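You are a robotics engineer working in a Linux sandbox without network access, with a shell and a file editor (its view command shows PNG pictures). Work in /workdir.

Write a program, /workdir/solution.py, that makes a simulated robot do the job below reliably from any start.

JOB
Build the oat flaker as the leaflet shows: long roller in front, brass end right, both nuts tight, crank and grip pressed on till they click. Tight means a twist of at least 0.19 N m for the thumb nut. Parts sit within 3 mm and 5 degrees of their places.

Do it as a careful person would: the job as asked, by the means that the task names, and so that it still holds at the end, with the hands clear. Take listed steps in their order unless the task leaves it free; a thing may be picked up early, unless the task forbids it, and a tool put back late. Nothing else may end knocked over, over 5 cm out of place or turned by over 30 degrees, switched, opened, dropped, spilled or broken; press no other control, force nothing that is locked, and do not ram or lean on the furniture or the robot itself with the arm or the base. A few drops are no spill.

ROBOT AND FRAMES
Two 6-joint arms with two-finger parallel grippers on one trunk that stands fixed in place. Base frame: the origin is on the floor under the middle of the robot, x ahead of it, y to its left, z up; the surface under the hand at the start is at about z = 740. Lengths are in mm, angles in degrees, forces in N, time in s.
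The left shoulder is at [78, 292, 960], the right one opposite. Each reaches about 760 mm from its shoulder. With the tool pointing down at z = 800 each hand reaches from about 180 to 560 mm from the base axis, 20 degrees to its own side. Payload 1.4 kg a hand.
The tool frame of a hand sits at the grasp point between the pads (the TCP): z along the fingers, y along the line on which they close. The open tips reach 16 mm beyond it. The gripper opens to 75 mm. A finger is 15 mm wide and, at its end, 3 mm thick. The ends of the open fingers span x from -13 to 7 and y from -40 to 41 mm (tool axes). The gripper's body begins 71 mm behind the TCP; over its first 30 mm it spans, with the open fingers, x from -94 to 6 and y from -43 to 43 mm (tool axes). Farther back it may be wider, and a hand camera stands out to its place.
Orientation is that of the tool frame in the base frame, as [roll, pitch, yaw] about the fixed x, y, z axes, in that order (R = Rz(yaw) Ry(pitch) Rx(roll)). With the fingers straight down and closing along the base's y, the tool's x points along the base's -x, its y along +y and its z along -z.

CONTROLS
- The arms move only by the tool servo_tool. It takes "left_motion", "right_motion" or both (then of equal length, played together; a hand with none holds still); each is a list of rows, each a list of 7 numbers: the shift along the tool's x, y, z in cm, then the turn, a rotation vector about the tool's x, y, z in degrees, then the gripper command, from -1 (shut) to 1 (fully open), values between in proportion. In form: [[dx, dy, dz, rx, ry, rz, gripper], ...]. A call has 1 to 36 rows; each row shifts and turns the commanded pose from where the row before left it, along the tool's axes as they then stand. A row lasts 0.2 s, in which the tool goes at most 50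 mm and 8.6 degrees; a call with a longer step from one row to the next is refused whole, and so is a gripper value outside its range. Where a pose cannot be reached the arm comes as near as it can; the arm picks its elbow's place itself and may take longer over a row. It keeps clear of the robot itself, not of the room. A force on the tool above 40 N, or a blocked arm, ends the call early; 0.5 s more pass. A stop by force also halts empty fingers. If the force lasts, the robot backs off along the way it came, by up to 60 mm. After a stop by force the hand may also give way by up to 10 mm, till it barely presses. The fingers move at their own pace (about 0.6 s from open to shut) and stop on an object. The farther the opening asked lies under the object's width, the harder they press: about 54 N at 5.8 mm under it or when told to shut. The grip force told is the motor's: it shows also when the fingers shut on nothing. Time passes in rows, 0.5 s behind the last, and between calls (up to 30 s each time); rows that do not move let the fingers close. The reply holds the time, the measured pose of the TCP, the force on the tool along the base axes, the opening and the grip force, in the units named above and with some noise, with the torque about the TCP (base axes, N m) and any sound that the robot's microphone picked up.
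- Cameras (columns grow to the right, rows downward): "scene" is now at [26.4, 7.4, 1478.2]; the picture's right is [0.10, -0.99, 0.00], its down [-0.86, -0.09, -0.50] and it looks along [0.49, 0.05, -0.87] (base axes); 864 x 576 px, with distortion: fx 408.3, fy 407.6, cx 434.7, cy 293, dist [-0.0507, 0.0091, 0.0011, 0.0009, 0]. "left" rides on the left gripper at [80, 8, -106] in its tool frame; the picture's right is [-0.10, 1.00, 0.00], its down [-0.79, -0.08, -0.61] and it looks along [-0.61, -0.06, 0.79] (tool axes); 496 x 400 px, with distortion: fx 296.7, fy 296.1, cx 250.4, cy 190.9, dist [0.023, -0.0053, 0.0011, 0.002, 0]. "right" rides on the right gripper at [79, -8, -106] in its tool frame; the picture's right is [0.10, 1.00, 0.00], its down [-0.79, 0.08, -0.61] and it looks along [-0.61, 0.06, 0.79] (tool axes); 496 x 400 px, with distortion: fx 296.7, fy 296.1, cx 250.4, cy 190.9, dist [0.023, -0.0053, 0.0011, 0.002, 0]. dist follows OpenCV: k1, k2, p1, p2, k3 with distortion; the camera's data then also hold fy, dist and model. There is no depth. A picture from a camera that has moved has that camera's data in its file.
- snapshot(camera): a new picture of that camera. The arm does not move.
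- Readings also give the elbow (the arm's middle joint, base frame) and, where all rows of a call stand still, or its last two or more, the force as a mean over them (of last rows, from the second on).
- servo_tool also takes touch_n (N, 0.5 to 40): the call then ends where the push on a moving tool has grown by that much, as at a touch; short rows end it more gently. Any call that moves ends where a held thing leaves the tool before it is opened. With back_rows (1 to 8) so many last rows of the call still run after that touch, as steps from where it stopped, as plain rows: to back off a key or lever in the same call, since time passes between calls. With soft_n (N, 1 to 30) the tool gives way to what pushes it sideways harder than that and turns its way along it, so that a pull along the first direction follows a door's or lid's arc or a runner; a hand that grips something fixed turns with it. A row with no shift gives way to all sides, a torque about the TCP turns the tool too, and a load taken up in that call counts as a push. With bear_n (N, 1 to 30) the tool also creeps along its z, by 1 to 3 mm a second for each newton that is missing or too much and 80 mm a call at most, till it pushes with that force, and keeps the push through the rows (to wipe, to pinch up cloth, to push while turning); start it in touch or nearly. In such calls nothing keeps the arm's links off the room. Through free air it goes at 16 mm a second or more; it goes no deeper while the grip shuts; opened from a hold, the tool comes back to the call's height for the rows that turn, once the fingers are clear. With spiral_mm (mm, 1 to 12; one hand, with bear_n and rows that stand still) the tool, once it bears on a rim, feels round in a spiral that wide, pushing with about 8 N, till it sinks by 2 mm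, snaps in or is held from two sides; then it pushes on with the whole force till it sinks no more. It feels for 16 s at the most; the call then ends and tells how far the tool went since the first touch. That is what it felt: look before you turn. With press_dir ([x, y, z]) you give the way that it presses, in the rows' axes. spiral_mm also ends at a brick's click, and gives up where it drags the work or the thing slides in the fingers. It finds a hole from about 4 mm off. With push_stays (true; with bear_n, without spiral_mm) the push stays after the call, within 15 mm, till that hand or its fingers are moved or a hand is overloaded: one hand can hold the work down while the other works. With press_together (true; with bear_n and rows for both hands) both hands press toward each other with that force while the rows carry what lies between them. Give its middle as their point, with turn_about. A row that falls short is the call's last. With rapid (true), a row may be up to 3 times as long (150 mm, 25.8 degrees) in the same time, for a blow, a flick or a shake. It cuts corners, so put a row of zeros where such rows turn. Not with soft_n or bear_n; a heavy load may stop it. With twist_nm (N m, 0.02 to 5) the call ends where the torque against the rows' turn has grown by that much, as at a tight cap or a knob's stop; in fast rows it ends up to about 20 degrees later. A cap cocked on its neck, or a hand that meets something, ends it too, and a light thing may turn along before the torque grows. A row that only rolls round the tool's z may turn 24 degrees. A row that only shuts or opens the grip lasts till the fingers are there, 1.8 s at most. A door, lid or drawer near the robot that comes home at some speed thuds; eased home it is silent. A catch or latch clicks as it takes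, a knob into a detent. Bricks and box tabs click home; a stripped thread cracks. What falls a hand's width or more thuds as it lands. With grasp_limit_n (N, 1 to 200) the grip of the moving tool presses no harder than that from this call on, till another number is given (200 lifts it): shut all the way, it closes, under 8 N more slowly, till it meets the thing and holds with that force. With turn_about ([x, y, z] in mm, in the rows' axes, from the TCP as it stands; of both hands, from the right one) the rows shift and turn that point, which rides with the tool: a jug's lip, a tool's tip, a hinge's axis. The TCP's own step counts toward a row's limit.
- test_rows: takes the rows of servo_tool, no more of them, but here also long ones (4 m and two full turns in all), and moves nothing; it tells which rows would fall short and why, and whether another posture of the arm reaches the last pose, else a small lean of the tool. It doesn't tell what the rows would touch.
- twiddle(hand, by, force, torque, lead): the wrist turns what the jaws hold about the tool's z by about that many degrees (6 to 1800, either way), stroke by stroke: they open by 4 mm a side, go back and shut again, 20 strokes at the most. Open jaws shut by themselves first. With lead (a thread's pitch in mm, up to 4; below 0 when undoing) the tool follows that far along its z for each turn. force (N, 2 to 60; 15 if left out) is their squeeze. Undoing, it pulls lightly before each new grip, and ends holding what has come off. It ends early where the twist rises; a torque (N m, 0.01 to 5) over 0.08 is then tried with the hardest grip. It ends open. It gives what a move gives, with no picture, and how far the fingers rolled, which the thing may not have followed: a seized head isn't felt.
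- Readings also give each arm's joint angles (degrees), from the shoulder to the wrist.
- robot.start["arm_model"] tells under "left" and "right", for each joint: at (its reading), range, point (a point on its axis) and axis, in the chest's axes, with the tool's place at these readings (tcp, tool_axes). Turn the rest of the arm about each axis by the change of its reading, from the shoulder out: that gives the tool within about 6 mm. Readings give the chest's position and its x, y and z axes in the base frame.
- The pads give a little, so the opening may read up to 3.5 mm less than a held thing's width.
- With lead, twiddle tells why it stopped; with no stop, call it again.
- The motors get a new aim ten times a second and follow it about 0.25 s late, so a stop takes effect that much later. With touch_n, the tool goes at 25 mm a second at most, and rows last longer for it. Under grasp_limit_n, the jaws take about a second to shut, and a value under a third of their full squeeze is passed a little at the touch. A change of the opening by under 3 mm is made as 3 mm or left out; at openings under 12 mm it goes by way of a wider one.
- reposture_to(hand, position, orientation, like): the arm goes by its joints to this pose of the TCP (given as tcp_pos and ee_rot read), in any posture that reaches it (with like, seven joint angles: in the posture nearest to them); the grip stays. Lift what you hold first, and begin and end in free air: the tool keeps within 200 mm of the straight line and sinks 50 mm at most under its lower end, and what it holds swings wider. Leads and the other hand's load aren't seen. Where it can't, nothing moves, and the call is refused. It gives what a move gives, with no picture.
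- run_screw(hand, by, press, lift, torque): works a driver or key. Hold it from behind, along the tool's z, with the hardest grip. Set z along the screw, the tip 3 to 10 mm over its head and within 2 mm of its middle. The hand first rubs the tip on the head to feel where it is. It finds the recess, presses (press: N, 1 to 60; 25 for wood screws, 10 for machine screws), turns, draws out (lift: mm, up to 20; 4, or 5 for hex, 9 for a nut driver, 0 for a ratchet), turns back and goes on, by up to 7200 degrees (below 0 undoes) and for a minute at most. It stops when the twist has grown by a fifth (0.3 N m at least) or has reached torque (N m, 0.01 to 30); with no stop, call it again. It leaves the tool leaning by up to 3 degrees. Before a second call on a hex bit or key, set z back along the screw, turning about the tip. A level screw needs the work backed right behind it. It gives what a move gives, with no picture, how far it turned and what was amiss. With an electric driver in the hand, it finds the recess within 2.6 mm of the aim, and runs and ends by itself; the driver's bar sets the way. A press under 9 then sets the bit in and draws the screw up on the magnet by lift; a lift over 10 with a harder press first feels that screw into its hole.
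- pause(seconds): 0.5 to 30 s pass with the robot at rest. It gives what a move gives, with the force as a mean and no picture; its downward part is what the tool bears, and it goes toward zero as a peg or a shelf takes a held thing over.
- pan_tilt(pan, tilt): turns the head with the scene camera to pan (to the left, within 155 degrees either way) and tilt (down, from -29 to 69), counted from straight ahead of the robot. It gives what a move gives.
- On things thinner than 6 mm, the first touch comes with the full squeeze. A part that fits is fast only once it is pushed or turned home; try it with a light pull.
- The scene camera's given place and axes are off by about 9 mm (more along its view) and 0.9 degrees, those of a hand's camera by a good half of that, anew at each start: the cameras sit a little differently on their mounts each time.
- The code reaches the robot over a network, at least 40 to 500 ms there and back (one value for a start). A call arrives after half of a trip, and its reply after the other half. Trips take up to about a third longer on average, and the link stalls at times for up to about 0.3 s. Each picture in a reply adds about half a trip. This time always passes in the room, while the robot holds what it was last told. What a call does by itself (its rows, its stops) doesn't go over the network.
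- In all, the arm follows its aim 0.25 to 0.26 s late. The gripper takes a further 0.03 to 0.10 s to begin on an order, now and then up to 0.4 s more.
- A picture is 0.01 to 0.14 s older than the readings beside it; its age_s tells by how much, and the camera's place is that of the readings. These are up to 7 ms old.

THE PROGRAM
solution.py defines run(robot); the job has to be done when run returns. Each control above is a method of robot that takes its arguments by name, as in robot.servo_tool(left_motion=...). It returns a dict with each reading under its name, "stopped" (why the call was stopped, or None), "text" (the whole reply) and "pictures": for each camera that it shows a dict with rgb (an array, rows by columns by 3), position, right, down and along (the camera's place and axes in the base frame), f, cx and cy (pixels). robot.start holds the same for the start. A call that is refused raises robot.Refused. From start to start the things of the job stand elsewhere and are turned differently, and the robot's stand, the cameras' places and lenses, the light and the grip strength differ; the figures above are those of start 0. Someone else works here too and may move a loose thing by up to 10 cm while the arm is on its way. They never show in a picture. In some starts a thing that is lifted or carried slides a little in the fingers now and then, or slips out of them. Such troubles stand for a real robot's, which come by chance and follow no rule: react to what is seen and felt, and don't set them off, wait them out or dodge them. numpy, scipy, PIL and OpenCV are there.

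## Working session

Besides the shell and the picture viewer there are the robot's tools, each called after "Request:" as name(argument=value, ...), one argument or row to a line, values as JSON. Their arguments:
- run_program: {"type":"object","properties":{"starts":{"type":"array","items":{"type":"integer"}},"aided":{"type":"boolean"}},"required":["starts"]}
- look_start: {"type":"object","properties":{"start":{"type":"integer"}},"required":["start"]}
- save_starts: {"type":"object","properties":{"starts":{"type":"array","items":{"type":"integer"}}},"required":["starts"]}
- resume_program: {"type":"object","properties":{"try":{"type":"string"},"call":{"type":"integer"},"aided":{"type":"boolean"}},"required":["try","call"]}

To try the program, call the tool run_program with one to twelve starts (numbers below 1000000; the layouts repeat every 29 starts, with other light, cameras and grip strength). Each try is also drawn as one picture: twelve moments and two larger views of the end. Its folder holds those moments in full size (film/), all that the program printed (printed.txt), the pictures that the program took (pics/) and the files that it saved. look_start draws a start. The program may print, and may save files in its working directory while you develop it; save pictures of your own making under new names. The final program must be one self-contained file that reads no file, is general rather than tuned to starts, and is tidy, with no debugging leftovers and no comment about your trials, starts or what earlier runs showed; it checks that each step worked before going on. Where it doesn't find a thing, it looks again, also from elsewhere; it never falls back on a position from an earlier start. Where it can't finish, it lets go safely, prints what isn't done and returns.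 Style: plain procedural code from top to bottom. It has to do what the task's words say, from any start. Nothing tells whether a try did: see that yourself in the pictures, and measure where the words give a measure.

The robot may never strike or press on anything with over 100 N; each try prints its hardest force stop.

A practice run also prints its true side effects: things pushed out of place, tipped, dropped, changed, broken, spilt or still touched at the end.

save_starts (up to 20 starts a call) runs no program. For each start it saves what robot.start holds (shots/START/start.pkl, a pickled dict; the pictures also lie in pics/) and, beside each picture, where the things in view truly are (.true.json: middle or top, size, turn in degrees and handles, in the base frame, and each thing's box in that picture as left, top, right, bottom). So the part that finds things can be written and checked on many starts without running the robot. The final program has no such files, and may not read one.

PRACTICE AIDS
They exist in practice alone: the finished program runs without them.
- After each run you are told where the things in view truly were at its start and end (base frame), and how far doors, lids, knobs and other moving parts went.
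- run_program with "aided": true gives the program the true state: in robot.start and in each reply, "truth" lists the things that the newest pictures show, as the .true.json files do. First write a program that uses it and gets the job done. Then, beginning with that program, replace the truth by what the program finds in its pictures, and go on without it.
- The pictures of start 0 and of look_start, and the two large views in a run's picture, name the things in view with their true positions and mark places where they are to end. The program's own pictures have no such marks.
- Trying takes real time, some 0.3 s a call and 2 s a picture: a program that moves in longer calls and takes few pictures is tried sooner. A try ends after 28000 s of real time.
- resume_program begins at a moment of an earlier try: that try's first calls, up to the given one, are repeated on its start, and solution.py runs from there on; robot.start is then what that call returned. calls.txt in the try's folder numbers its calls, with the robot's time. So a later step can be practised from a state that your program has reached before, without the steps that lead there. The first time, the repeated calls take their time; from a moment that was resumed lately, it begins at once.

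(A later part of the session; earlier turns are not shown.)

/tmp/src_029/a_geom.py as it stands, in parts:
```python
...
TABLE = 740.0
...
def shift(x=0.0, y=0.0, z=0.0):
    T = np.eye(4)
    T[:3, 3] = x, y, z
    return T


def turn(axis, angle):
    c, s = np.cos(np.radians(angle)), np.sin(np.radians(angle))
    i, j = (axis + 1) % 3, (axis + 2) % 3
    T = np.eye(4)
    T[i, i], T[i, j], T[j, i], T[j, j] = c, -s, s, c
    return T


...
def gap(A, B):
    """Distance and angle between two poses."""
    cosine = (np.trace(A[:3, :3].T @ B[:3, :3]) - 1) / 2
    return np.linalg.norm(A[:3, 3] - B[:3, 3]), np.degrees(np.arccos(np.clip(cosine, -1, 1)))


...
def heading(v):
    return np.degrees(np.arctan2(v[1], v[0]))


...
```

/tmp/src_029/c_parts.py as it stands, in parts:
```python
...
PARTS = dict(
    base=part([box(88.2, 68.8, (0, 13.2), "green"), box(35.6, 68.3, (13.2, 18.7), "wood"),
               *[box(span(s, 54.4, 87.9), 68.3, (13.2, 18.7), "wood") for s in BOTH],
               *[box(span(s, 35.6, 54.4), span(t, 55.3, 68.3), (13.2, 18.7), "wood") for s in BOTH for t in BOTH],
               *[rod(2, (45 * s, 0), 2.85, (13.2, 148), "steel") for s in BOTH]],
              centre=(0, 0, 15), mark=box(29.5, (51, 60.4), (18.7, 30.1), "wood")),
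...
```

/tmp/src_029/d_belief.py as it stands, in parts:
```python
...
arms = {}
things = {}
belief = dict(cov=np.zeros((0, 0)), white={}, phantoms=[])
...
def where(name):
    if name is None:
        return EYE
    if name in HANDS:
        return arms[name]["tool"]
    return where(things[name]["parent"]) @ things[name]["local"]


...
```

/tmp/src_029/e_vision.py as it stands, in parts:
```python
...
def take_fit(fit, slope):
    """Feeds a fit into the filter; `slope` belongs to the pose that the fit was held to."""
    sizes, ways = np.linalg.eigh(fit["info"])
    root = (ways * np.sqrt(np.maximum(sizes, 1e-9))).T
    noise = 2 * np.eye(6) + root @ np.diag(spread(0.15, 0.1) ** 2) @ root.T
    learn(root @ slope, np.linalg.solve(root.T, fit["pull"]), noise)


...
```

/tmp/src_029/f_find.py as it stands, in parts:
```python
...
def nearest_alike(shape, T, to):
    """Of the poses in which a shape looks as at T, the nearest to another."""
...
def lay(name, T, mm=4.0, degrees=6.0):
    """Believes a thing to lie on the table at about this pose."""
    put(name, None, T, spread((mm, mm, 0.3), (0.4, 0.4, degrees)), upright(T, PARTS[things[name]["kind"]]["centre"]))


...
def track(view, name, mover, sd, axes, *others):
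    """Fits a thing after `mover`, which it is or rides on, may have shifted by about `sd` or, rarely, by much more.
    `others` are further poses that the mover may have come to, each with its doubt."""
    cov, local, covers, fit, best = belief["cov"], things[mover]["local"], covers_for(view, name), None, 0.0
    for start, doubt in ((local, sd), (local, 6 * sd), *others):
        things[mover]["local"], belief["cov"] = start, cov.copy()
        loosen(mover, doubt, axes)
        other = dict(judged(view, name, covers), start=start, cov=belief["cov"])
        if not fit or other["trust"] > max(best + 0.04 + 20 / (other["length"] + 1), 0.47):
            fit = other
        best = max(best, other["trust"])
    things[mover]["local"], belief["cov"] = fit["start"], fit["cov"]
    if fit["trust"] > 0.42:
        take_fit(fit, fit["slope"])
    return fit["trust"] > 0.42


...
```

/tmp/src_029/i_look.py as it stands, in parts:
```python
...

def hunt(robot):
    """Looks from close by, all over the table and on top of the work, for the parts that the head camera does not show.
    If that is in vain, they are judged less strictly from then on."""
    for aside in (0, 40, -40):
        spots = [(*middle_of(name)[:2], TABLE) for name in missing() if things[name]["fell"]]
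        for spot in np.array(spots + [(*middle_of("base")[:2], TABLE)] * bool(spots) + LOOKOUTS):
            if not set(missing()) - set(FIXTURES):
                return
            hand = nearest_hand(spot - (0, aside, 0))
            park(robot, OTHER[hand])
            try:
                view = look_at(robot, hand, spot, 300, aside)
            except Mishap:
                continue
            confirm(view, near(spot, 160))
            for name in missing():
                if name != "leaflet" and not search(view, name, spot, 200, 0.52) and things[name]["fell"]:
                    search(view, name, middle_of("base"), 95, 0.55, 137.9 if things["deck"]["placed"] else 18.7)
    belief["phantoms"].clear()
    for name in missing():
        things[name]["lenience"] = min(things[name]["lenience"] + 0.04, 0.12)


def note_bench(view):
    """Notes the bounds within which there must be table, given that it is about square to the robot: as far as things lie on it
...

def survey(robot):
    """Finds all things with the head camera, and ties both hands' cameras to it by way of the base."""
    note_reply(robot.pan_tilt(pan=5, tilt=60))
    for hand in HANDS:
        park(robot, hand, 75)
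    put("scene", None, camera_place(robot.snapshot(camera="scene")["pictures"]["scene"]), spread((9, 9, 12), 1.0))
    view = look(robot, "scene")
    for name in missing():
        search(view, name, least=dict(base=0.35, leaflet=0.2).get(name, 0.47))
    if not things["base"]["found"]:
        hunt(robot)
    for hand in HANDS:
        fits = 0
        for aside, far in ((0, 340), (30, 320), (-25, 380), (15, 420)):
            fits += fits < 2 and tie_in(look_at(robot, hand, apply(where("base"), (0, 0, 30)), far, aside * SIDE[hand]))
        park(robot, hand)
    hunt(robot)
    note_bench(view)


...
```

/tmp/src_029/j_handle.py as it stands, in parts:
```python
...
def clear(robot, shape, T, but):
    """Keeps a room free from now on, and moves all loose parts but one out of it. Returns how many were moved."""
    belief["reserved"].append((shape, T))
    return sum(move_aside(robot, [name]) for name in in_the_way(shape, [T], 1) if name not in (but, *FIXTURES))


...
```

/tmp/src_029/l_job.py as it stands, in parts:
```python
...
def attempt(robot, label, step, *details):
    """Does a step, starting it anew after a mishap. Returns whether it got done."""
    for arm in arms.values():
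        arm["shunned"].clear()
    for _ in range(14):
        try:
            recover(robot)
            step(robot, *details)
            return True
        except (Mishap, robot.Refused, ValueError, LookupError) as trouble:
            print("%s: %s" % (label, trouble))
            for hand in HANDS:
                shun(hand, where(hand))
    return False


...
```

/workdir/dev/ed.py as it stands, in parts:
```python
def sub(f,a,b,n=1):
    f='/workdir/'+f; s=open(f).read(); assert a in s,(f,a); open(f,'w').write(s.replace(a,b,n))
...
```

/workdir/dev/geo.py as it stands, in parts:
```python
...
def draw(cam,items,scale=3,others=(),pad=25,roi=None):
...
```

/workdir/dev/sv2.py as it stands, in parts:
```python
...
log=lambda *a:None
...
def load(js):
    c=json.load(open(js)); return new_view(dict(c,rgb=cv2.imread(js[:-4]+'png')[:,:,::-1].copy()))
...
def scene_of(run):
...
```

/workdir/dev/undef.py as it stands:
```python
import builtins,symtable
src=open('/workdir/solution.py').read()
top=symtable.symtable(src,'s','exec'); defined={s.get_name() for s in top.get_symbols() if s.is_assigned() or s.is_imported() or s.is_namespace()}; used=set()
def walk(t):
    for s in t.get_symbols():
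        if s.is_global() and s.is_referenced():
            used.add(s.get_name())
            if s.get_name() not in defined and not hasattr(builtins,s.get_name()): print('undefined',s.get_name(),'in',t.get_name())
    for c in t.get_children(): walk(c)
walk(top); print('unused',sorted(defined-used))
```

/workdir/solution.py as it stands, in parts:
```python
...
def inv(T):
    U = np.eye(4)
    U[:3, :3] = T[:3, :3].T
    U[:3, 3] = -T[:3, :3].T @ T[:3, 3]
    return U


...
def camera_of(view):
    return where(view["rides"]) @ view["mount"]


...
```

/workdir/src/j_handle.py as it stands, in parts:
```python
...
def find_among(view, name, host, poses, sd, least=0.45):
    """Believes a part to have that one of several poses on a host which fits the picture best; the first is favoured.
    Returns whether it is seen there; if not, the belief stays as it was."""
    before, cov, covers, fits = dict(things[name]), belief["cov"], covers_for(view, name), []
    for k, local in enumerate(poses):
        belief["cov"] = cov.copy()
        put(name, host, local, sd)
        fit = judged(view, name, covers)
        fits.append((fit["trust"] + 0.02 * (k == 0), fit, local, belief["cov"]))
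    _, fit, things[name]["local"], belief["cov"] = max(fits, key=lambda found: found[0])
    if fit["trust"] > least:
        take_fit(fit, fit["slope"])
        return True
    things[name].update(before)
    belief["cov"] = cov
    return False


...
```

```bash
cd /workdir && export OMP_NUM_THREADS=1 OPENBLAS_NUM_THREADS=1 && cat runs/029_start239/printed.txt | head -30; echo; cat runs/029_start235/printed.txt | head -20; cat > /tmp/e30.py <<'EOF'
exec(open('/workdir/dev/ed.py').read())
sub('src/i_look.py','''def survey(robot):''','''def note_rack():
    """The rollers hide much of their rest. If they lie side by side and it is not seen under them, it is taken to be there."""
    long, short = where("long"), where("short")
    T = shift(*(long + short)[:2, 3] / 2, TABLE) @ turn(2, heading(long[:3, 0]))
    seen = things["rack"]["found"] and gap(where("rack"), T)[0] < 25
    if 60 < gap(long, short)[0] < 80 and not seen:
        lay("rack", T, 2.0, 2.0)
        things["rack"]["found"] = True


def survey(robot):''')
sub('src/i_look.py','''    hunt(robot)
    note_bench(view)''','''    hunt(robot)
    note_rack()
    note_bench(view)''')
sub('src/f_find.py','''    `others` are further poses that the mover may have come to, each with its doubt."""
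    cov, local''','''    `others` are further poses that the mover may have come to, each with its doubt. Faint edges show worst on a part that fell."""
    least = 0.42 - 0.6 * PARTS[things[name]["kind"]]["faint"] * (things[name]["fell"] and not things[name]["parent"])
    cov, local''')
sub('src/f_find.py','''    if fit["trust"] > 0.42:
        take_fit(fit, fit["slope"])
    return fit["trust"] > 0.42''','''    if fit["trust"] > least:
        take_fit(fit, fit["slope"])
    return fit["trust"] > least''')
sub('src/l_job.py','for _ in range(14):','for _ in range(22):')
EOF
python3 /tmp/e30.py; diff -r /tmp/src_029 src; cat dev/base.py | head -20; cat dev/build.py
```

```text
base: a pose was out of reach
base: stopped in row 1 (right hand): the force on the tool passed its limit at 53 N (the readings are from after the stop); the commanded pose is now the measured one
bearing: the bearing 2 was not where it had been seen
nut 1: tight, at a twist of 0.36 N m
nut 2: tight, at a twist of 0.34 N m
crank: clicked home
grip: clicked home
hopper: the hopper was not where it had been seen
hopper: the hopper was not where it had been seen
hopper: the hopper was not where it had been seen
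hopper: the hopper was not where it had been seen
hopper: the hopper was not where it had been seen
hopper: the hopper was not where it had been seen
hopper: the hopper was not where it had been seen
hopper: no hopper is to be seen
hopper: the hopper was not where it had been seen
hopper: the fingers missed the hopper
done

cheek: the cheek 2 would not go in
bearing: the bearing 4 would not go in
bearing: the bearing 4 would not go in
nut 2: tight, at a twist of 0.34 N m
nut 1: tight, at a twist of 0.37 N m
crank: clicked home
grip: the grip would not go in
grip: clicked home
done
diff -r /tmp/src_029/f_find.py src/f_find.py
233c233,234
<     `others` are further poses that the mover may have come to, each with its doubt."""
---
>     `others` are further poses that the mover may have come to, each with its doubt. Faint edges show worst on a part that fell."""
>     least = 0.42 - 0.6 * PARTS[things[name]["kind"]]["faint"] * (things[name]["fell"] and not things[name]["parent"])
243c244
<     if fit["trust"] > 0.42:
---
>     if fit["trust"] > least:
245c246
<     return fit["trust"] > 0.42
---
>     return fit["trust"] > least
diff -r /tmp/src_029/i_look.py src/i_look.py
115a116,125
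> def note_rack():
>     """The rollers hide much of their rest. If they lie side by side and it is not seen under them, it is taken to be there."""
>     long, short = where("long"), where("short")
>     T = shift(*(long + short)[:2, 3] / 2, TABLE) @ turn(2, heading(long[:3, 0]))
>     seen = things["rack"]["found"] and gap(where("rack"), T)[0] < 25
>     if 60 < gap(long, short)[0] < 80 and not seen:
>         lay("rack", T, 2.0, 2.0)
>         things["rack"]["found"] = True
> 
> 
132a143
>     note_rack()
diff -r /tmp/src_029/l_job.py src/l_job.py
283c283
<     for _ in range(14):
---
>     for _ in range(22):
import pickle,sys,time,glob,json,os
for f in sorted(glob.glob('/workdir/src/[a-y]_*.py')): exec(compile(open(f).read(),f,'exec'))
from scipy.spatial.transform import Rotation
np.set_printoptions(precision=2,suppress=True,linewidth=200)
def pose(r,h):
    T=shift(*r[h+'_tcp_pos']); T[:3,:3]=Rotation.from_euler('xyz',r[h+'_ee_rot'],degrees=True).as_matrix(); return T
src=open('/workdir/dev/off.py').read(); exec(src[src.index('def draw'):src.index('def setup')])
def load(run,tag='end'):
    s=pickle.load(open('/workdir/runs/%s/state_%s.pkl'%(run,tag),'rb')); arms.clear(); things.clear(); arms.update(s['arms']); things.update(s['things']); belief.update(s['belief'])
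def tw(T):
    d=untwist(T); return np.r_[d[:3],np.degrees(d[3:])]
# build.py final | build.py dev [last] | build.py resume RUN FIRST [last] ; env AFTER=file defines AFTER(robot)
import sys,glob,os,pickle,zlib,base64
code=''.join(open(f).read() for f in sorted(glob.glob('/workdir/src/[a-y]_*.py')))
if sys.argv[1]!='final':
    state,first,last=None,0,99
    if sys.argv[1]=='resume':
        tag=sys.argv[3]; raw=open('/workdir/runs/%s/state_%s.pkl'%(sys.argv[2],tag if not tag.isdigit() else '%02d'%int(tag)),'rb').read(); state=base64.b85encode(zlib.compress(raw)); first=int(tag) if tag.isdigit() else 0
        print('resume at call',pickle.loads(raw)['calls']); last=int(sys.argv[4]) if len(sys.argv)>4 else 99
    elif len(sys.argv)>2: last=int(sys.argv[2])
    code+=('\nSTATE=%r\nFIRST,LAST=%d,%d\nAFTER=None\nMOST='+os.environ.get('MOST','6')+'\nEXTRA_TRACE=%r\nEXTRA_LEAF=%r\n')%(state,first,last,open('/workdir/dev/trace.txt').readline().split(),open('/workdir/dev/trace.txt').readlines()[1].split())+open('/workdir/dev/wrap.py').read()
    if os.environ.get('AFTER'): code+=open(os.environ['AFTER']).read()
if sys.argv[1]=='final':
    import ast
    drop={k for n in ast.walk(ast.parse(code)) if isinstance(n,ast.Expr) and isinstance(n.value,ast.Call) and getattr(n.value.func,'id','')=='log' for k in range(n.lineno,n.end_lineno+1)}
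    code=''.join(l for k,l in enumerate(code.splitlines(True),1) if k not in drop)
compile(code,'solution.py','exec'); open('/workdir/solution.py','w').write(code)
```

```bash
cd /workdir && cat src/g_move.py src/k_base.py
```

```text
# ------------------------------------------------------------------ moving

class Mishap(Exception):
    """A step did not go as meant and has to be tried again."""


PLATFORM = hull_of([box((-100, 160), 420, (700, 862)), *[rod(2, (60, 300 * s), 55, (862, 1010), n=12) for s in BOTH]], 15.0)
MAST = hull_of([box((-70, 60), 60, (862, 1550))], 15.0)
CEILING = 1270.0
PARKED = {hand: shift(220, 520 * SIDE[hand], 1010) @ turn(2, 40 * SIDE[hand]) @ DOWN for hand in HANDS}
OTHER = dict(left="right", right="left")
LOW_POINTS = {hand: np.vstack([PALM["points"][:8] + (0, 0, 4), apply(MOUNT[hand], LENS["points"]) + (5, 0, 0)]) for hand in HANDS}
dice = np.random.default_rng(0)


def reading_in(reply, hand):
    roll, pitch, yaw = reply[hand + "_ee_rot"]
    return shift(*reply[hand + "_tcp_pos"]) @ turn(2, yaw) @ turn(1, pitch) @ turn(0, roll)


def note_sound(reply):
    belief["clicked"] |= any(word in str(reply.get("heard")) for word in ("snap", "click"))


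def note_reply(reply):
    for hand, arm in arms.items():
        note_reading(hand, reading_in(reply, hand))
        arm.update(width=reply[hand + "_grip_width"], force=np.array(reply[hand + "_ft_force"]), torque=np.array(reply[hand + "_torque"]))
    note_sound(reply)


def slack(hand, T):
    """How many degrees the tightest joint has to spare with the tool truly at T; below zero T is out of reach."""
    error, foot = arms[hand]["error"], shoulder(hand)
    q = joints_for(hand, foot @ inv(twist(error[15:21])) @ inv(foot) @ T) - np.degrees(error[:6])
    return np.minimum(q - JOINT_LOW, JOINT_HIGH - q).min(-1)


def shun(hand, T):
    """Notes a tool pose that led to a mishap, so that the next plan favours other postures."""
    arms[hand]["shunned"].append(joints_for(hand, T))


def bounded(items):
    """Shapes with their poses, berths and bounding boxes."""
    points = [apply(T, shape["points"]) for shape, T, _ in items]
    return dict(items=items, low=np.array([P.min(0) for P in points]), high=np.array([P.max(0) for P in points]))


def load_of(hand, T):
    name = arms[hand]["holds"]
    return [(PARTS[things[name]["kind"]], T @ things[name]["local"], 0.0)] if name else []


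def surroundings(hand, skip=(), idle=None, span=0.0):
    """All that a hand must keep clear of. `idle` is where the other hand will be, and `span` the width of what it will hold there."""
    other = OTHER[hand]
    T, span = (where(other), arms[other]["span"]) if idle is None else (idle, span)
    items = [(PARTS[thing["kind"]], where(name), 12.0 if name == "leaflet" or not thing["found"] else 0.0) for name, thing in things.items()
             if (thing["found"] or thing["lingers"]) and name not in skip and thing["parent"] != hand]
    arm = [(shape, U, 2 + 1.5 * berth if span else 12 + berth) for shape, U, berth in robot_shapes(other, T, span or 75)]
    return bounded(items + [(PLATFORM, EYE, 0.0), (MAST, EYE, 0.0)] + arm)


def room(shapes, world, most, floor=TABLE):
    """The least distance from the shapes to the world and the table, as far as it is under `most`."""
    for shape, T, berth in shapes:
        P = apply(T, shape["points"])
        low, high = P.min(0), P.max(0)
        most = min(most, low[2] - floor - berth)
        for k in np.flatnonzero(((world["low"] < high + most + berth + 22) & (world["high"] > low - most - berth - 22)).all(1)):
            other, U, more = world["items"][k]
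            if (world["low"][k] < high + most + berth + more).all() and (world["high"][k] > low - most - berth - more).all():
                most = min(most, clearance(other, U, shape, T, most + berth + more + 0.01) - berth - more)
        if most < -1:
            break
    return most


def play(robot, paths, **options):
    """Sends each hand through its list of aims, one a row, with the opening that is set for it."""
    count = max(len(path) for path in paths.values())
    for first in range(0, count, 36):
        rows = {}
        for hand, path in paths.items():
            arm, rows[hand + "_motion"] = arms[hand], []
            for k in range(first, min(first + 36, count)):
                aim = path[min(k, len(path) - 1)]
                step = untwist(inv(arm["aim"]) @ aim)
                rows[hand + "_motion"].append([*map(float, step[:3] / 10), *map(float, np.degrees(step[3:])), float(arm["opening"] / 37.5 - 1)])
                arm["aim"] = arm["aim"] @ twist(step)
        reply = robot.servo_tool(**rows, **options)
        note_reply(reply)
        lost = [hand for hand, arm in arms.items() if arm["holds"] and (
            arm["width"] < 0.3 * arm["span"] - 0.5 or "(%s hand): the held thing left" % hand in (reply["stopped"] or ""))]
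        if lost or reply["stopped"] or "out of reach" in reply["text"]:
            for hand in paths:
                arms[hand]["aim"] = arms[hand]["reading"]
            for hand in lost:
                lose(arms[hand]["holds"])
                arms[hand].update(holds=None, span=0.0)
            raise Mishap(reply["stopped"] or ("a part slipped out" if lost else "a pose was out of reach"))
    return reply


def lose(name):
    """Notes that a part is no longer where it was believed to be, and may lie on any side. Unless it fell, it may linger there."""
    things[name].update(found=False, fell=True, lingers=things[name]["parent"] not in HANDS)
    lay(name, where(name))


def line(A, B, step, degrees=7.0):
    """Poses along the straight way from A to B, with shorter steps toward the end."""
    distance, angle = gap(A, B)
    n = int(max(distance / step, angle / degrees) * 1.3) + 1
    return [blend(A, B, 1 - (1 - (k + 1) / n) ** 1.3) for k in range(n)]


def joint_aim(hand, goal):
    """The joint angles to aim at, so that the tool truly comes to the goal."""
    return joints_for(hand, reading_for(hand, goal)) + arms[hand]["trail"]


def note_trail(hand, share=1.0):
    """Notes by how much the joints of a hand trail their aims: all of it in free air, a share of it where it might touch something."""
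    arm = arms[hand]
    arm["trail"] = arm["trail"] + share * (joints_for(hand, arm["aim"]) - joints_for(hand, arm["reading"]) - arm["trail"])
    if share == 1:
        arm["free"] = arm["trail"]


def play_joints(robot, rows, **options):
    """Sends each hand through its rows of joint angles."""
    paths = {hand: [arms[hand]["aim"]] for hand in rows}
    for row in zip(*rows.values()):
        goals = {hand: chain(hand, q)[-1] for hand, q in zip(rows, row)}
        count = 1 + int(max(max(np.divide(gap(paths[hand][-1], T), (45, 8.3))) for hand, T in goals.items()))
        for hand, T in goals.items():
            paths[hand] += [blend(paths[hand][-1], T, (k + 1) / count) for k in range(count)]
    return play(robot, {hand: path[1:] for hand, path in paths.items()}, **options)


def glide(robot, hand, goal, step=12.0, shake=False):
    """Moves the tool straight to a goal. A fading shake at the end frees the joints of their friction."""
    rows = [joint_aim(hand, T) for T in line(where(hand), goal, step)]
    if shake:
        rows = rows[:-1] + [rows[-1] + size * FRICTION for size in np.repeat([1.6, -1.35, 1.1, -0.8, 0.5], 2)] + rows[-1:]
    play_joints(robot, {hand: rows})


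def settle(robot, hand, goal, mm=1.2, degrees=0.8, tries=2):
    """Brings the tool closely to a goal in free air."""
    arm = arms[hand]
    for _ in range(tries):
        glide(robot, hand, goal, 9, True)
        distance, angle = gap(where(hand), goal)
        if gap(chain(hand, joints_for(hand, arm["reading"]) + arm["free"])[-1], arm["aim"])[0] > 15:
            arm["trail"] = arm["free"]
            relax(robot, hand)
            raise Mishap("the %s hand met something" % hand)
        note_trail(hand, 0.95 if distance > 2 else 0.6)
        if distance < mm and angle < degrees:
            return


def lead_for(hand, T, point, force, torque=0.0):
    """By how much the aims of the soft joints have to lead for the tool at T to bear on a point with a force (N) and torque (N mm)."""
    frames = chain(hand, joints_for(hand, T))
    return np.array([F[:3, axis] @ (np.cross(point - F[:3, 3], force) + torque) for F, axis in zip(frames, JOINT_AXES)]) / STIFFNESS


def bearing_on(hand, T, point, force, torque=0.0):
    """The joint angles to aim at, so that the tool stays at T while it bears on a point."""
    return joint_aim(hand, T) + lead_for(hand, T, point, force, torque)


def relax(robot, *hands):
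    """Lets hands stop pushing."""
    play_joints(robot, {hand: np.linspace(joints_for(hand, arms[hand]["aim"]), joint_aim(hand, where(hand)), 4)[1:] for hand in hands})


def set_opening(robot, hand, opening, squeeze=200):
    arms[hand]["opening"] = min(opening, 75.0)
    play(robot, {hand: [arms[hand]["aim"]] * 3}, grasp_limit_n=squeeze)


def route(hand, goal, width, berth):
    """Joint angles to pass through on a way to the goal that keeps a berth from all things, or None."""
    world, start = surroundings(hand), where(hand)

    def shapes(T):
        return load_of(hand, T) + robot_shapes(hand, T, width)

    ends = [(T, room(shapes(T), world, berth + 2)) for T in (start, goal)]

    def free(a, b):
        n = int(np.abs(b - a) @ (0.4, 0.4, 0.3, 0.2, 0.2, 0.15) / 1.2) + 1
        for k in sorted(range(1, n + 1), key=lambda k: -(k & -k)):
            T = chain(hand, a + (b - a) * k / n)[-1]
            need = min(berth, *[least - 1.5 + berth / 120 * np.dot(gap(T, end), (1, 1.5)) for end, least in ends])
            if room(shapes(T), world, need) < need:
                return False
        return True

    def raised(q, by, nod):
        return np.clip(q + (0, -by, 0, by * nod, 0, 0), JOINT_LOW, JOINT_HIGH)

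    def shortened(corners):
        for i, j in sorted(itertools.combinations(range(len(corners)), 2), key=lambda pair: pair[0] - pair[1]):
            if j > i + 2 and free(corners[i], corners[j]):
                return shortened(corners[:i + 1] + corners[j:])
        return corners

    a, b = joints_for(hand, start), joints_for(hand, goal)
    if free(a, b):
        return [a, b]
    trees = [[[a]], [[b]]]
    lifts = [(by, nod) for by in (10, 20, 32) for nod in (1, 0)]
    for n in range(300):
        own, far = trees[n % 2], trees[1 - n % 2]
        if n < 2 * len(lifts):
            path = own[0]
            q = raised(path[-1], *lifts[n // 2])
        else:
            path = own[dice.integers(len(own))]
            q = raised(path[-1] + dice.normal(size=6) * (12, 8, 14, 16, 16, 25) * dice.uniform(0.2, 1.5), dice.uniform(0, 15), dice.uniform())
        if chain(hand, q)[-1][2, 3] < CEILING and free(path[-1], q):
            own.append(path + [q])
            for other in sorted(far, key=lambda other: np.abs(other[-1] - q).sum() - 30 * (len(other) > 1))[:2]:
                if free(q, other[-1]):
                    whole = own[-1] + other[::-1]
                    return shortened(whole[::-1] if n % 2 else whole)
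    return None


def travel(robot, hand, goal, opening=None):
    """Moves a hand round all that is in its way, and sets its opening meanwhile."""
    arm = arms[hand]
    width = arm["span"] if arm["holds"] else max(arm["width"], opening or 0)
    corners = route(hand, goal, width, 18.0) or route(hand, goal, width, 10.0) or route(hand, goal, width, 5.0)
    if not corners:
        shun(hand, goal)
        raise Mishap("no free way for the %s hand" % hand)
    if opening is not None:
        arm["opening"] = min(opening, 75.0)
    if gap(arm["aim"], arm["reading"])[0] > 5:
        arm["aim"] = arm["reading"]
    corners = [joints_for(hand, arm["aim"])] + [joints_for(hand, reading_for(hand, chain(hand, q)[-1])) for q in corners[1:]]
    path, fastest = [arm["aim"]], 30.0 if arm["holds"] else 45.0
    for a, b in zip(corners, corners[1:]):
        poses = [chain(hand, q)[-1] for q in np.linspace(a, b, 2 + int(np.abs(b - a).max() / 0.6))]
        for T, after in zip(poses[1:], poses[2:]):
            distance, angle = gap(path[-1], after)
            if distance > min(fastest, 10 + 0.6 * min(gap(T, end)[0] for end in (poses[0], poses[-1]))) or angle > 8:
                path.append(T)
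        path.append(poses[-1])
    arm["exit"] = None
    play(robot, {hand: path[1:] + path[-1:]})
    arm["exit"] = goal
    note_trail(hand)


def travel_shut(robot, hand, goal):
    arms[hand]["hold"] = dict(opening=0)
    set_opening(robot, hand, 0)
    travel(robot, hand, goal)


def park(robot, hand, opening=None):
    if gap(where(hand), PARKED[hand])[0] > 30:
        travel(robot, hand, PARKED[hand], opening)


# ------------------------------------------------------------------ sliding the base to where both hands reach over it

ROD_OPENING = 24.0
ROD_LIFT = 7.0
ROD_HOLDS = ((65, 48), (85, 38), (85, 62), (105, 25), (105, 50), (105, 68))
WORK_ROOM = hull_of([box((-100, 110), (-130, 75), (0, 20))], 8.0)


def base_path(site, bend):
    """The poses that the base passes: it comes nearer first and, with a bend, goes sideways late. A small turn is made on the way,
    a large one at a halt behind the site, where no corner swings over the table's edge."""
    start = where("base")
    yaw, swing = heading(start[:3, 0]), wrap(heading(site[:3, 0]) - heading(start[:3, 0]))
    early, behind = (swing, 0) if abs(swing) < 35 else (0, max(belief["front"] + 100 - site[0, 3], 0))
    halt = shift(behind) @ site
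    steps = np.linspace(0, 1, 1 + int(max(gap(start, halt)[0] / 25 + 0.55, abs(early) / 10 + 0.5)))
    return ([shift(*start[:2, 3] + share ** np.array([1 / bend, bend]) * (halt - start)[:2, 3], TABLE) @ turn(2, yaw + share * early)
             for share in steps]
            + [halt @ turn(2, angle) for angle in np.linspace(early - swing, 0, 1 + int(abs(swing - early) / 12))[1:]]
            + [shift(left) @ site for left in np.linspace(behind, 0, 1 + int(behind / 25 + 0.8))[1:]])


def choose_site():
    """The place for the base and the bend of its way there with the least to clear away."""
    def cost(site, bend):
        return abs(site[1, 3] - 50) / 70 + bend / 2 + sum(50 if name in FIXTURES else 1 + PARTS[things[name]["kind"]]["radius"] / 50
                                                          for name in in_the_way(PARTS["base"], base_path(site, bend), 18))

    return min(((shift(405, y, TABLE) @ turn(2, -90), bend) for y in range(-20, 101, 10) for bend in (1, 1.5)), key=lambda way: cost(*way))


def on_rod(grip, base):
    return shift(*apply(base, (45 * grip["side"], 0, grip["height"]))) @ grip["axes"]


def rod_grips(hand, path):
    """Ways for a hand to hold a rod, each with its shapes at the poses of the path that it can follow."""
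    world, grips = surroundings(hand, ("base",), PARKED[OTHER[hand]]), []
    worlds = [bounded(world["items"] + [(PARTS["base"], T, 0.0)]) for T in path]
    for side, swing, (height, tilt) in itertools.product(BOTH, range(10, 100, 20), ROD_HOLDS):
        grip = dict(hand=hand, side=side, height=height, opening=ROD_OPENING, shapes=[],
                    axes=turn(2, -swing * SIDE[hand]) @ turn(1, -tilt) @ DOWN @ shift(1.5, 0, -5))
        grip["way"] = -STANDOFF * grip["axes"][:3, 2]
        for T, there in zip(path, worlds):
            tool = on_rod(grip, T)
            shapes = robot_shapes(hand, tool, ROD_OPENING)
            back = shift(*grip["way"]) @ tool
            if min(slack(hand, tool), slack(hand, back)) < 3 or room(shapes + robot_shapes(hand, back, ROD_OPENING), there, 7) < 7:
                break
            grip["shapes"].append(shapes)
        grips.append(grip)
    return grips


def plan_slide(path):
    """Grips on the rods, and how many poses of the path they can take the base through. One hand alone only draws it a little nearer."""
    lefts, rights = (rod_grips(hand, path) for hand in HANDS)
    pairs = [(left, right) for left in lefts for right in rights if left["side"] != right["side"]]
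    best, most = None, 1

    def merit(grips, count):
        return count - sum(grip["height"] for grip in grips) / 250

    for pair in sorted(pairs, key=lambda pair: -merit(pair, min(len(grip["shapes"]) for grip in pair))):
        steps = list(zip(pair[0]["shapes"], pair[1]["shapes"]))
        if best and merit(pair, len(steps)) <= merit(best, most):
            break
        count = next((k for k, (left, right) in enumerate(steps) if room(left, bounded(right), 20) < 20), len(steps))
        if count > 1 and (not best or merit(pair, count) > merit(best, most)):
            best, most = pair, count
    if best:
        return best, most
    singles = [grip for grip in lefts + rights if len(grip["shapes"]) > 3 and gap(path[0], path[3])[0] > 40]
    if not singles:
        raise Mishap("the rods of the base cannot be reached")
    way = (path[3] - path[0])[:3, 3]
    return [min(singles, key=lambda grip: grip["height"] + (grip["axes"][:3, 2] - grip["side"] * path[0][:3, 0]) @ way)], 4


def haul(robot, grips, path):
    """Draws the base along the path by its rods. The hands take some of its weight, and pull the harder the more it lags."""
    pulls = {grip["hand"]: 2.0 for grip in grips}
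    for A, B in zip(path, path[1:]):
        ways = {grip["hand"]: (on_rod(grip, B) - on_rod(grip, A))[:3, 3] for grip in grips}
        ways = {hand: way / max(np.linalg.norm(way), 3) for hand, way in ways.items()}
        for shares in ((0.25, 0.5, 0.75, 1), *[(1, 1, 1)] * 4):
            tools = {grip["hand"]: [on_rod(grip, blend(A, B, share)) for share in shares] for grip in grips}
            play_joints(robot, {hand: [bearing_on(hand, T, T[:3, 3], ROD_LIFT * Z + pulls[hand] * ways[hand]) for T in tools[hand]] for hand in tools})
            lags = {hand: (tools[hand][-1] - where(hand))[:3, 3] @ ways[hand] for hand in tools}
            log("HAUL", *["%s pull %.1f lag %.1f off %s F %s" % (h, pulls[h], lags[h], (tools[h][-1] - where(h))[:3, 3], arms[h]["force"]) for h in tools])
            pulls = {hand: np.clip(pulls[hand] + 0.25 * lags[hand], 0, 22) for hand in pulls}
            if max(lags.values()) < (3 if B is path[-1] else 10):
                break
        if max(lags.values()) > 18:
            return


def slide_base(robot, grips, path):
    """Takes hold of the rods and slides the base along the path; it is too heavy to carry."""
    hands = [grip["hand"] for grip in grips]
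    for hand, grip in zip(hands, grips):
        travel(robot, hand, outside(grip, on_rod(grip, where("base"))), ROD_OPENING)
        arms[hand]["hold"] = grip
        check_place(robot, hand, "base")
        settle(robot, hand, shift(*grip["way"]) @ on_rod(grip, where("base")), tries=1)
        settle(robot, hand, on_rod(grip, where("base")), 3.0, 3.0)
        set_opening(robot, hand, 0)
        if not 3 < arms[hand]["width"] < 8:
            raise Mishap("the fingers missed a rod")
    try:
        haul(robot, grips, path)
        relax(robot, *hands)
    finally:
        rods = {grip["side"]: apply(where(grip["hand"]), (-1.5, 0, 5)) for grip in grips}
        across = rods[1] - rods[-1] if len(rods) > 1 else 90 * where("base")[:3, 0]
        middle = np.mean([rod - side * across / 2 for side, rod in rods.items()], axis=0)
        lay("base", shift(*middle[:2], TABLE) @ turn(2, heading(across)), 3.0, 3.0)
        for hand, grip in zip(hands, grips):
            arms[hand]["exit"] = outside(grip, where(hand))
    for hand in hands[::-1]:
        set_opening(robot, hand, ROD_OPENING)
        glide(robot, hand, arms[hand]["exit"], 10)
        track_loose(look(robot, hand), "base")
        park(robot, hand)


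def place_base(robot):
    """Clears a way and brings the base before the robot, front forward."""
    site, bend = choose_site()
    for _ in range(20):
        if gap(where("base"), site)[0] < 12 and gap(where("base"), site)[1] < 6:
            belief["reserved"] = [(WORK_ROOM, where("base"))]
            things["base"]["placed"] = True
            return
        path = base_path(site, bend)
        belief["reserved"] = [(PARTS["base"], T) for T in path] + [(WORK_ROOM, site)]
        blockers = set(in_the_way(PARTS["base"], path, 18))
        if not move_aside(robot, sorted(blockers - set(FIXTURES))):
            refresh(robot)
            if blockers.issuperset(in_the_way(PARTS["base"], path, 18)):
                grips, count = plan_slide(path)
                slide_base(robot, grips, path[:count])
    raise Mishap("the base did not get to its place")
```

```bash
cd /workdir && export OMP_NUM_THREADS=1 OPENBLAS_NUM_THREADS=1 && cat > /tmp/e31.py <<'EOF'
exec(open('/workdir/dev/ed.py').read())
sub('src/i_look.py','''    seen = things["rack"]["found"] and gap(where("rack"), T)[0] < 25
    if 60 < gap(long, short)[0] < 80 and not seen:''','''    distance, angle = gap(nearest_alike(PARTS["rack"], where("rack"), T), T)
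    if 60 < gap(long, short)[0] < 80 and (distance > 15 or angle > 15):''')
EOF
python3 /tmp/e31.py; timeout 200 python3 dev/sv2.py 029_start244 | cut -c1-330; cat > /tmp/t_rack.py <<'EOF'
exec(open('/workdir/dev/base.py').read())
for f in sorted(glob.glob('/tmp/sv/02*.pkl')):
    s=pickle.load(open(f,'rb')); arms.clear(); things.clear(); arms.update(s['arms']); things.update(s['things']); belief.update(s['belief'])
    b=where('rack').copy(); fnd=things['rack']['found']; note_rack()
    if not np.allclose(b,where('rack')) or not 66<gap(where('long'),where('short'))[0]<74: print(f,fnd,b[:2,3],heading(b[:3,0]),'->',where('rack')[:2,3],heading(where('rack')[:3,0]),gap(where('long'),where('short')))
print(len(glob.glob('/tmp/sv/02*.pkl')))
EOF
python3 /tmp/t_rack.py; ls runs/029_start244; grep -i -m3 "rest" runs/029_start244/*.txt | cut -c1-300
```

```text
244 16s bas78 dec90 box84 lid81 lea59 hop70 lon80 sho71 rac-- che80 che83 cra88 kee85 kee83 gri87 nut77 nut74 bea73 bea71 bea70 bea68 ('hopper', [781.0, -205.0], 149) ('long', [391.0, 364.0], -91) ('short', [461.0, 363.0], 88) ('rack', [0.0, 0.0], 0)
calls.txt
film
film.png
pics
printed.txt
solution.pyTraceback (most recent call last):
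  File "/tmp/t_rack.py", line 3, in <module>
    s=pickle.load(open(f,'rb')); arms.clear(); things.clear(); arms.update(s['arms']); things.update(s['things']); belief.update(s['belief'])
                                                                           ~^^^^^^^^
KeyError: 'arms'
```

```bash
cd /workdir && export OMP_NUM_THREADS=1 OPENBLAS_NUM_THREADS=1 && sed -i "s/; arms.clear(); things.clear();/\n    if 'arms' not in s: continue\n    print(f[8:],end=' '); arms.clear(); things.clear();/" /tmp/t_rack.py && python3 /tmp/t_rack.py; python3 - <<'EOF'
import json,glob
for f in glob.glob('/workdir/shots/12/**/*scene*.true.json',recursive=True):
    d=json.load(open(f))
    for t in (d if isinstance(d,list) else d.get('things',d)):
        if 'rest' in str(t) or 'rack' in str(t): print(str(t)[:300])
EOF
```

```text
026_start145.pkl 026_start148.pkl 026_start150.pkl 026_start152.pkl 026_start153.pkl 026_start155.pkl 026_start156.pkl 026_start157.pkl 029_start239.pkl 029_start244.pkl /tmp/sv/029_start244.pkl False [0. 0.] 0.0 -> [425.95 363.49] -91.43654463190897 (np.float64(70.45423117438064), np.float64(179.71399826120805))
30
```

```bash
cd /workdir && export OMP_NUM_THREADS=1 OPENBLAS_NUM_THREADS=1 && cat > /tmp/t_rack2.py <<'EOF'
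import sys
sys.argv=sys.argv[:1]
exec(open('/workdir/dev/sv2.py').read())
v=scene_of('029_start244')
s=pickle.load(open('/tmp/sv/029_start244.pkl','rb')); arms.clear(); things.clear(); arms.update(s['arms']); things.update(s['things']); belief.update(s['belief'])
note_rack(); note_bench(v)
im=draw(v,[(PARTS['rack'],inv(camera_of(v))@where('rack'))],2,[],pad=None)
cv2.imwrite('/tmp/m.png',im[300:900,250:1050])
EOF
python3 /tmp/t_rack2.py && python3 dev/build.py final && python3 dev/undef.py; grep -c "log(" solution.py; grep -n "[^.]log(" solution.py | head; wc -l solution.py
```

```text
unused ['finger_shape', 'mount_bearing', 'run', 'screw_nut']
2
2701 solution.py
```

View /tmp/m.png

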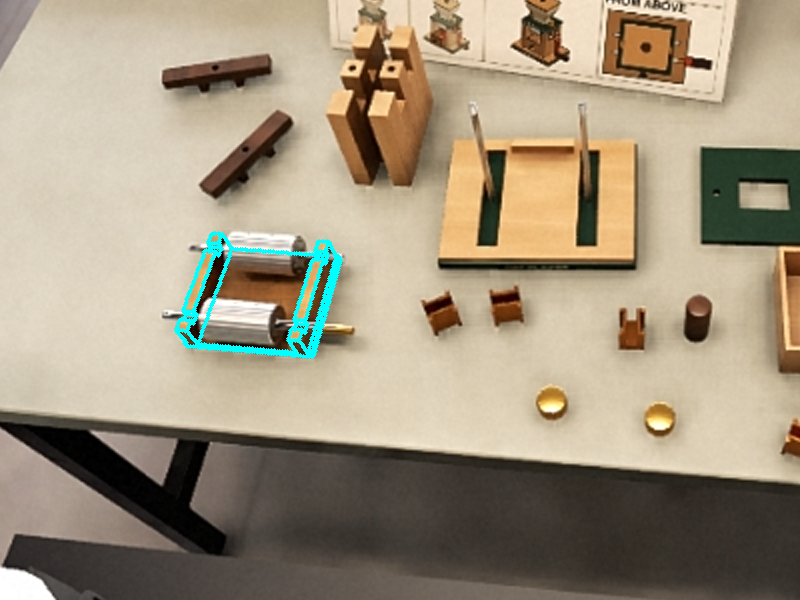

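```bash
cd /workdir && grep -n "finger_shape\b" solution.py | head -4; cp solution.py /tmp/solution_030.py; rm -rf /tmp/src_030; cp -r src /tmp/src_030; df -h /workdir | tail -1
```

```text
263:def finger_shape(side):
268:FINGERS = {side: finger_shape(side) for side in (1, -1)}
/dev/vda        252G  7.9G   74G  10% /
```

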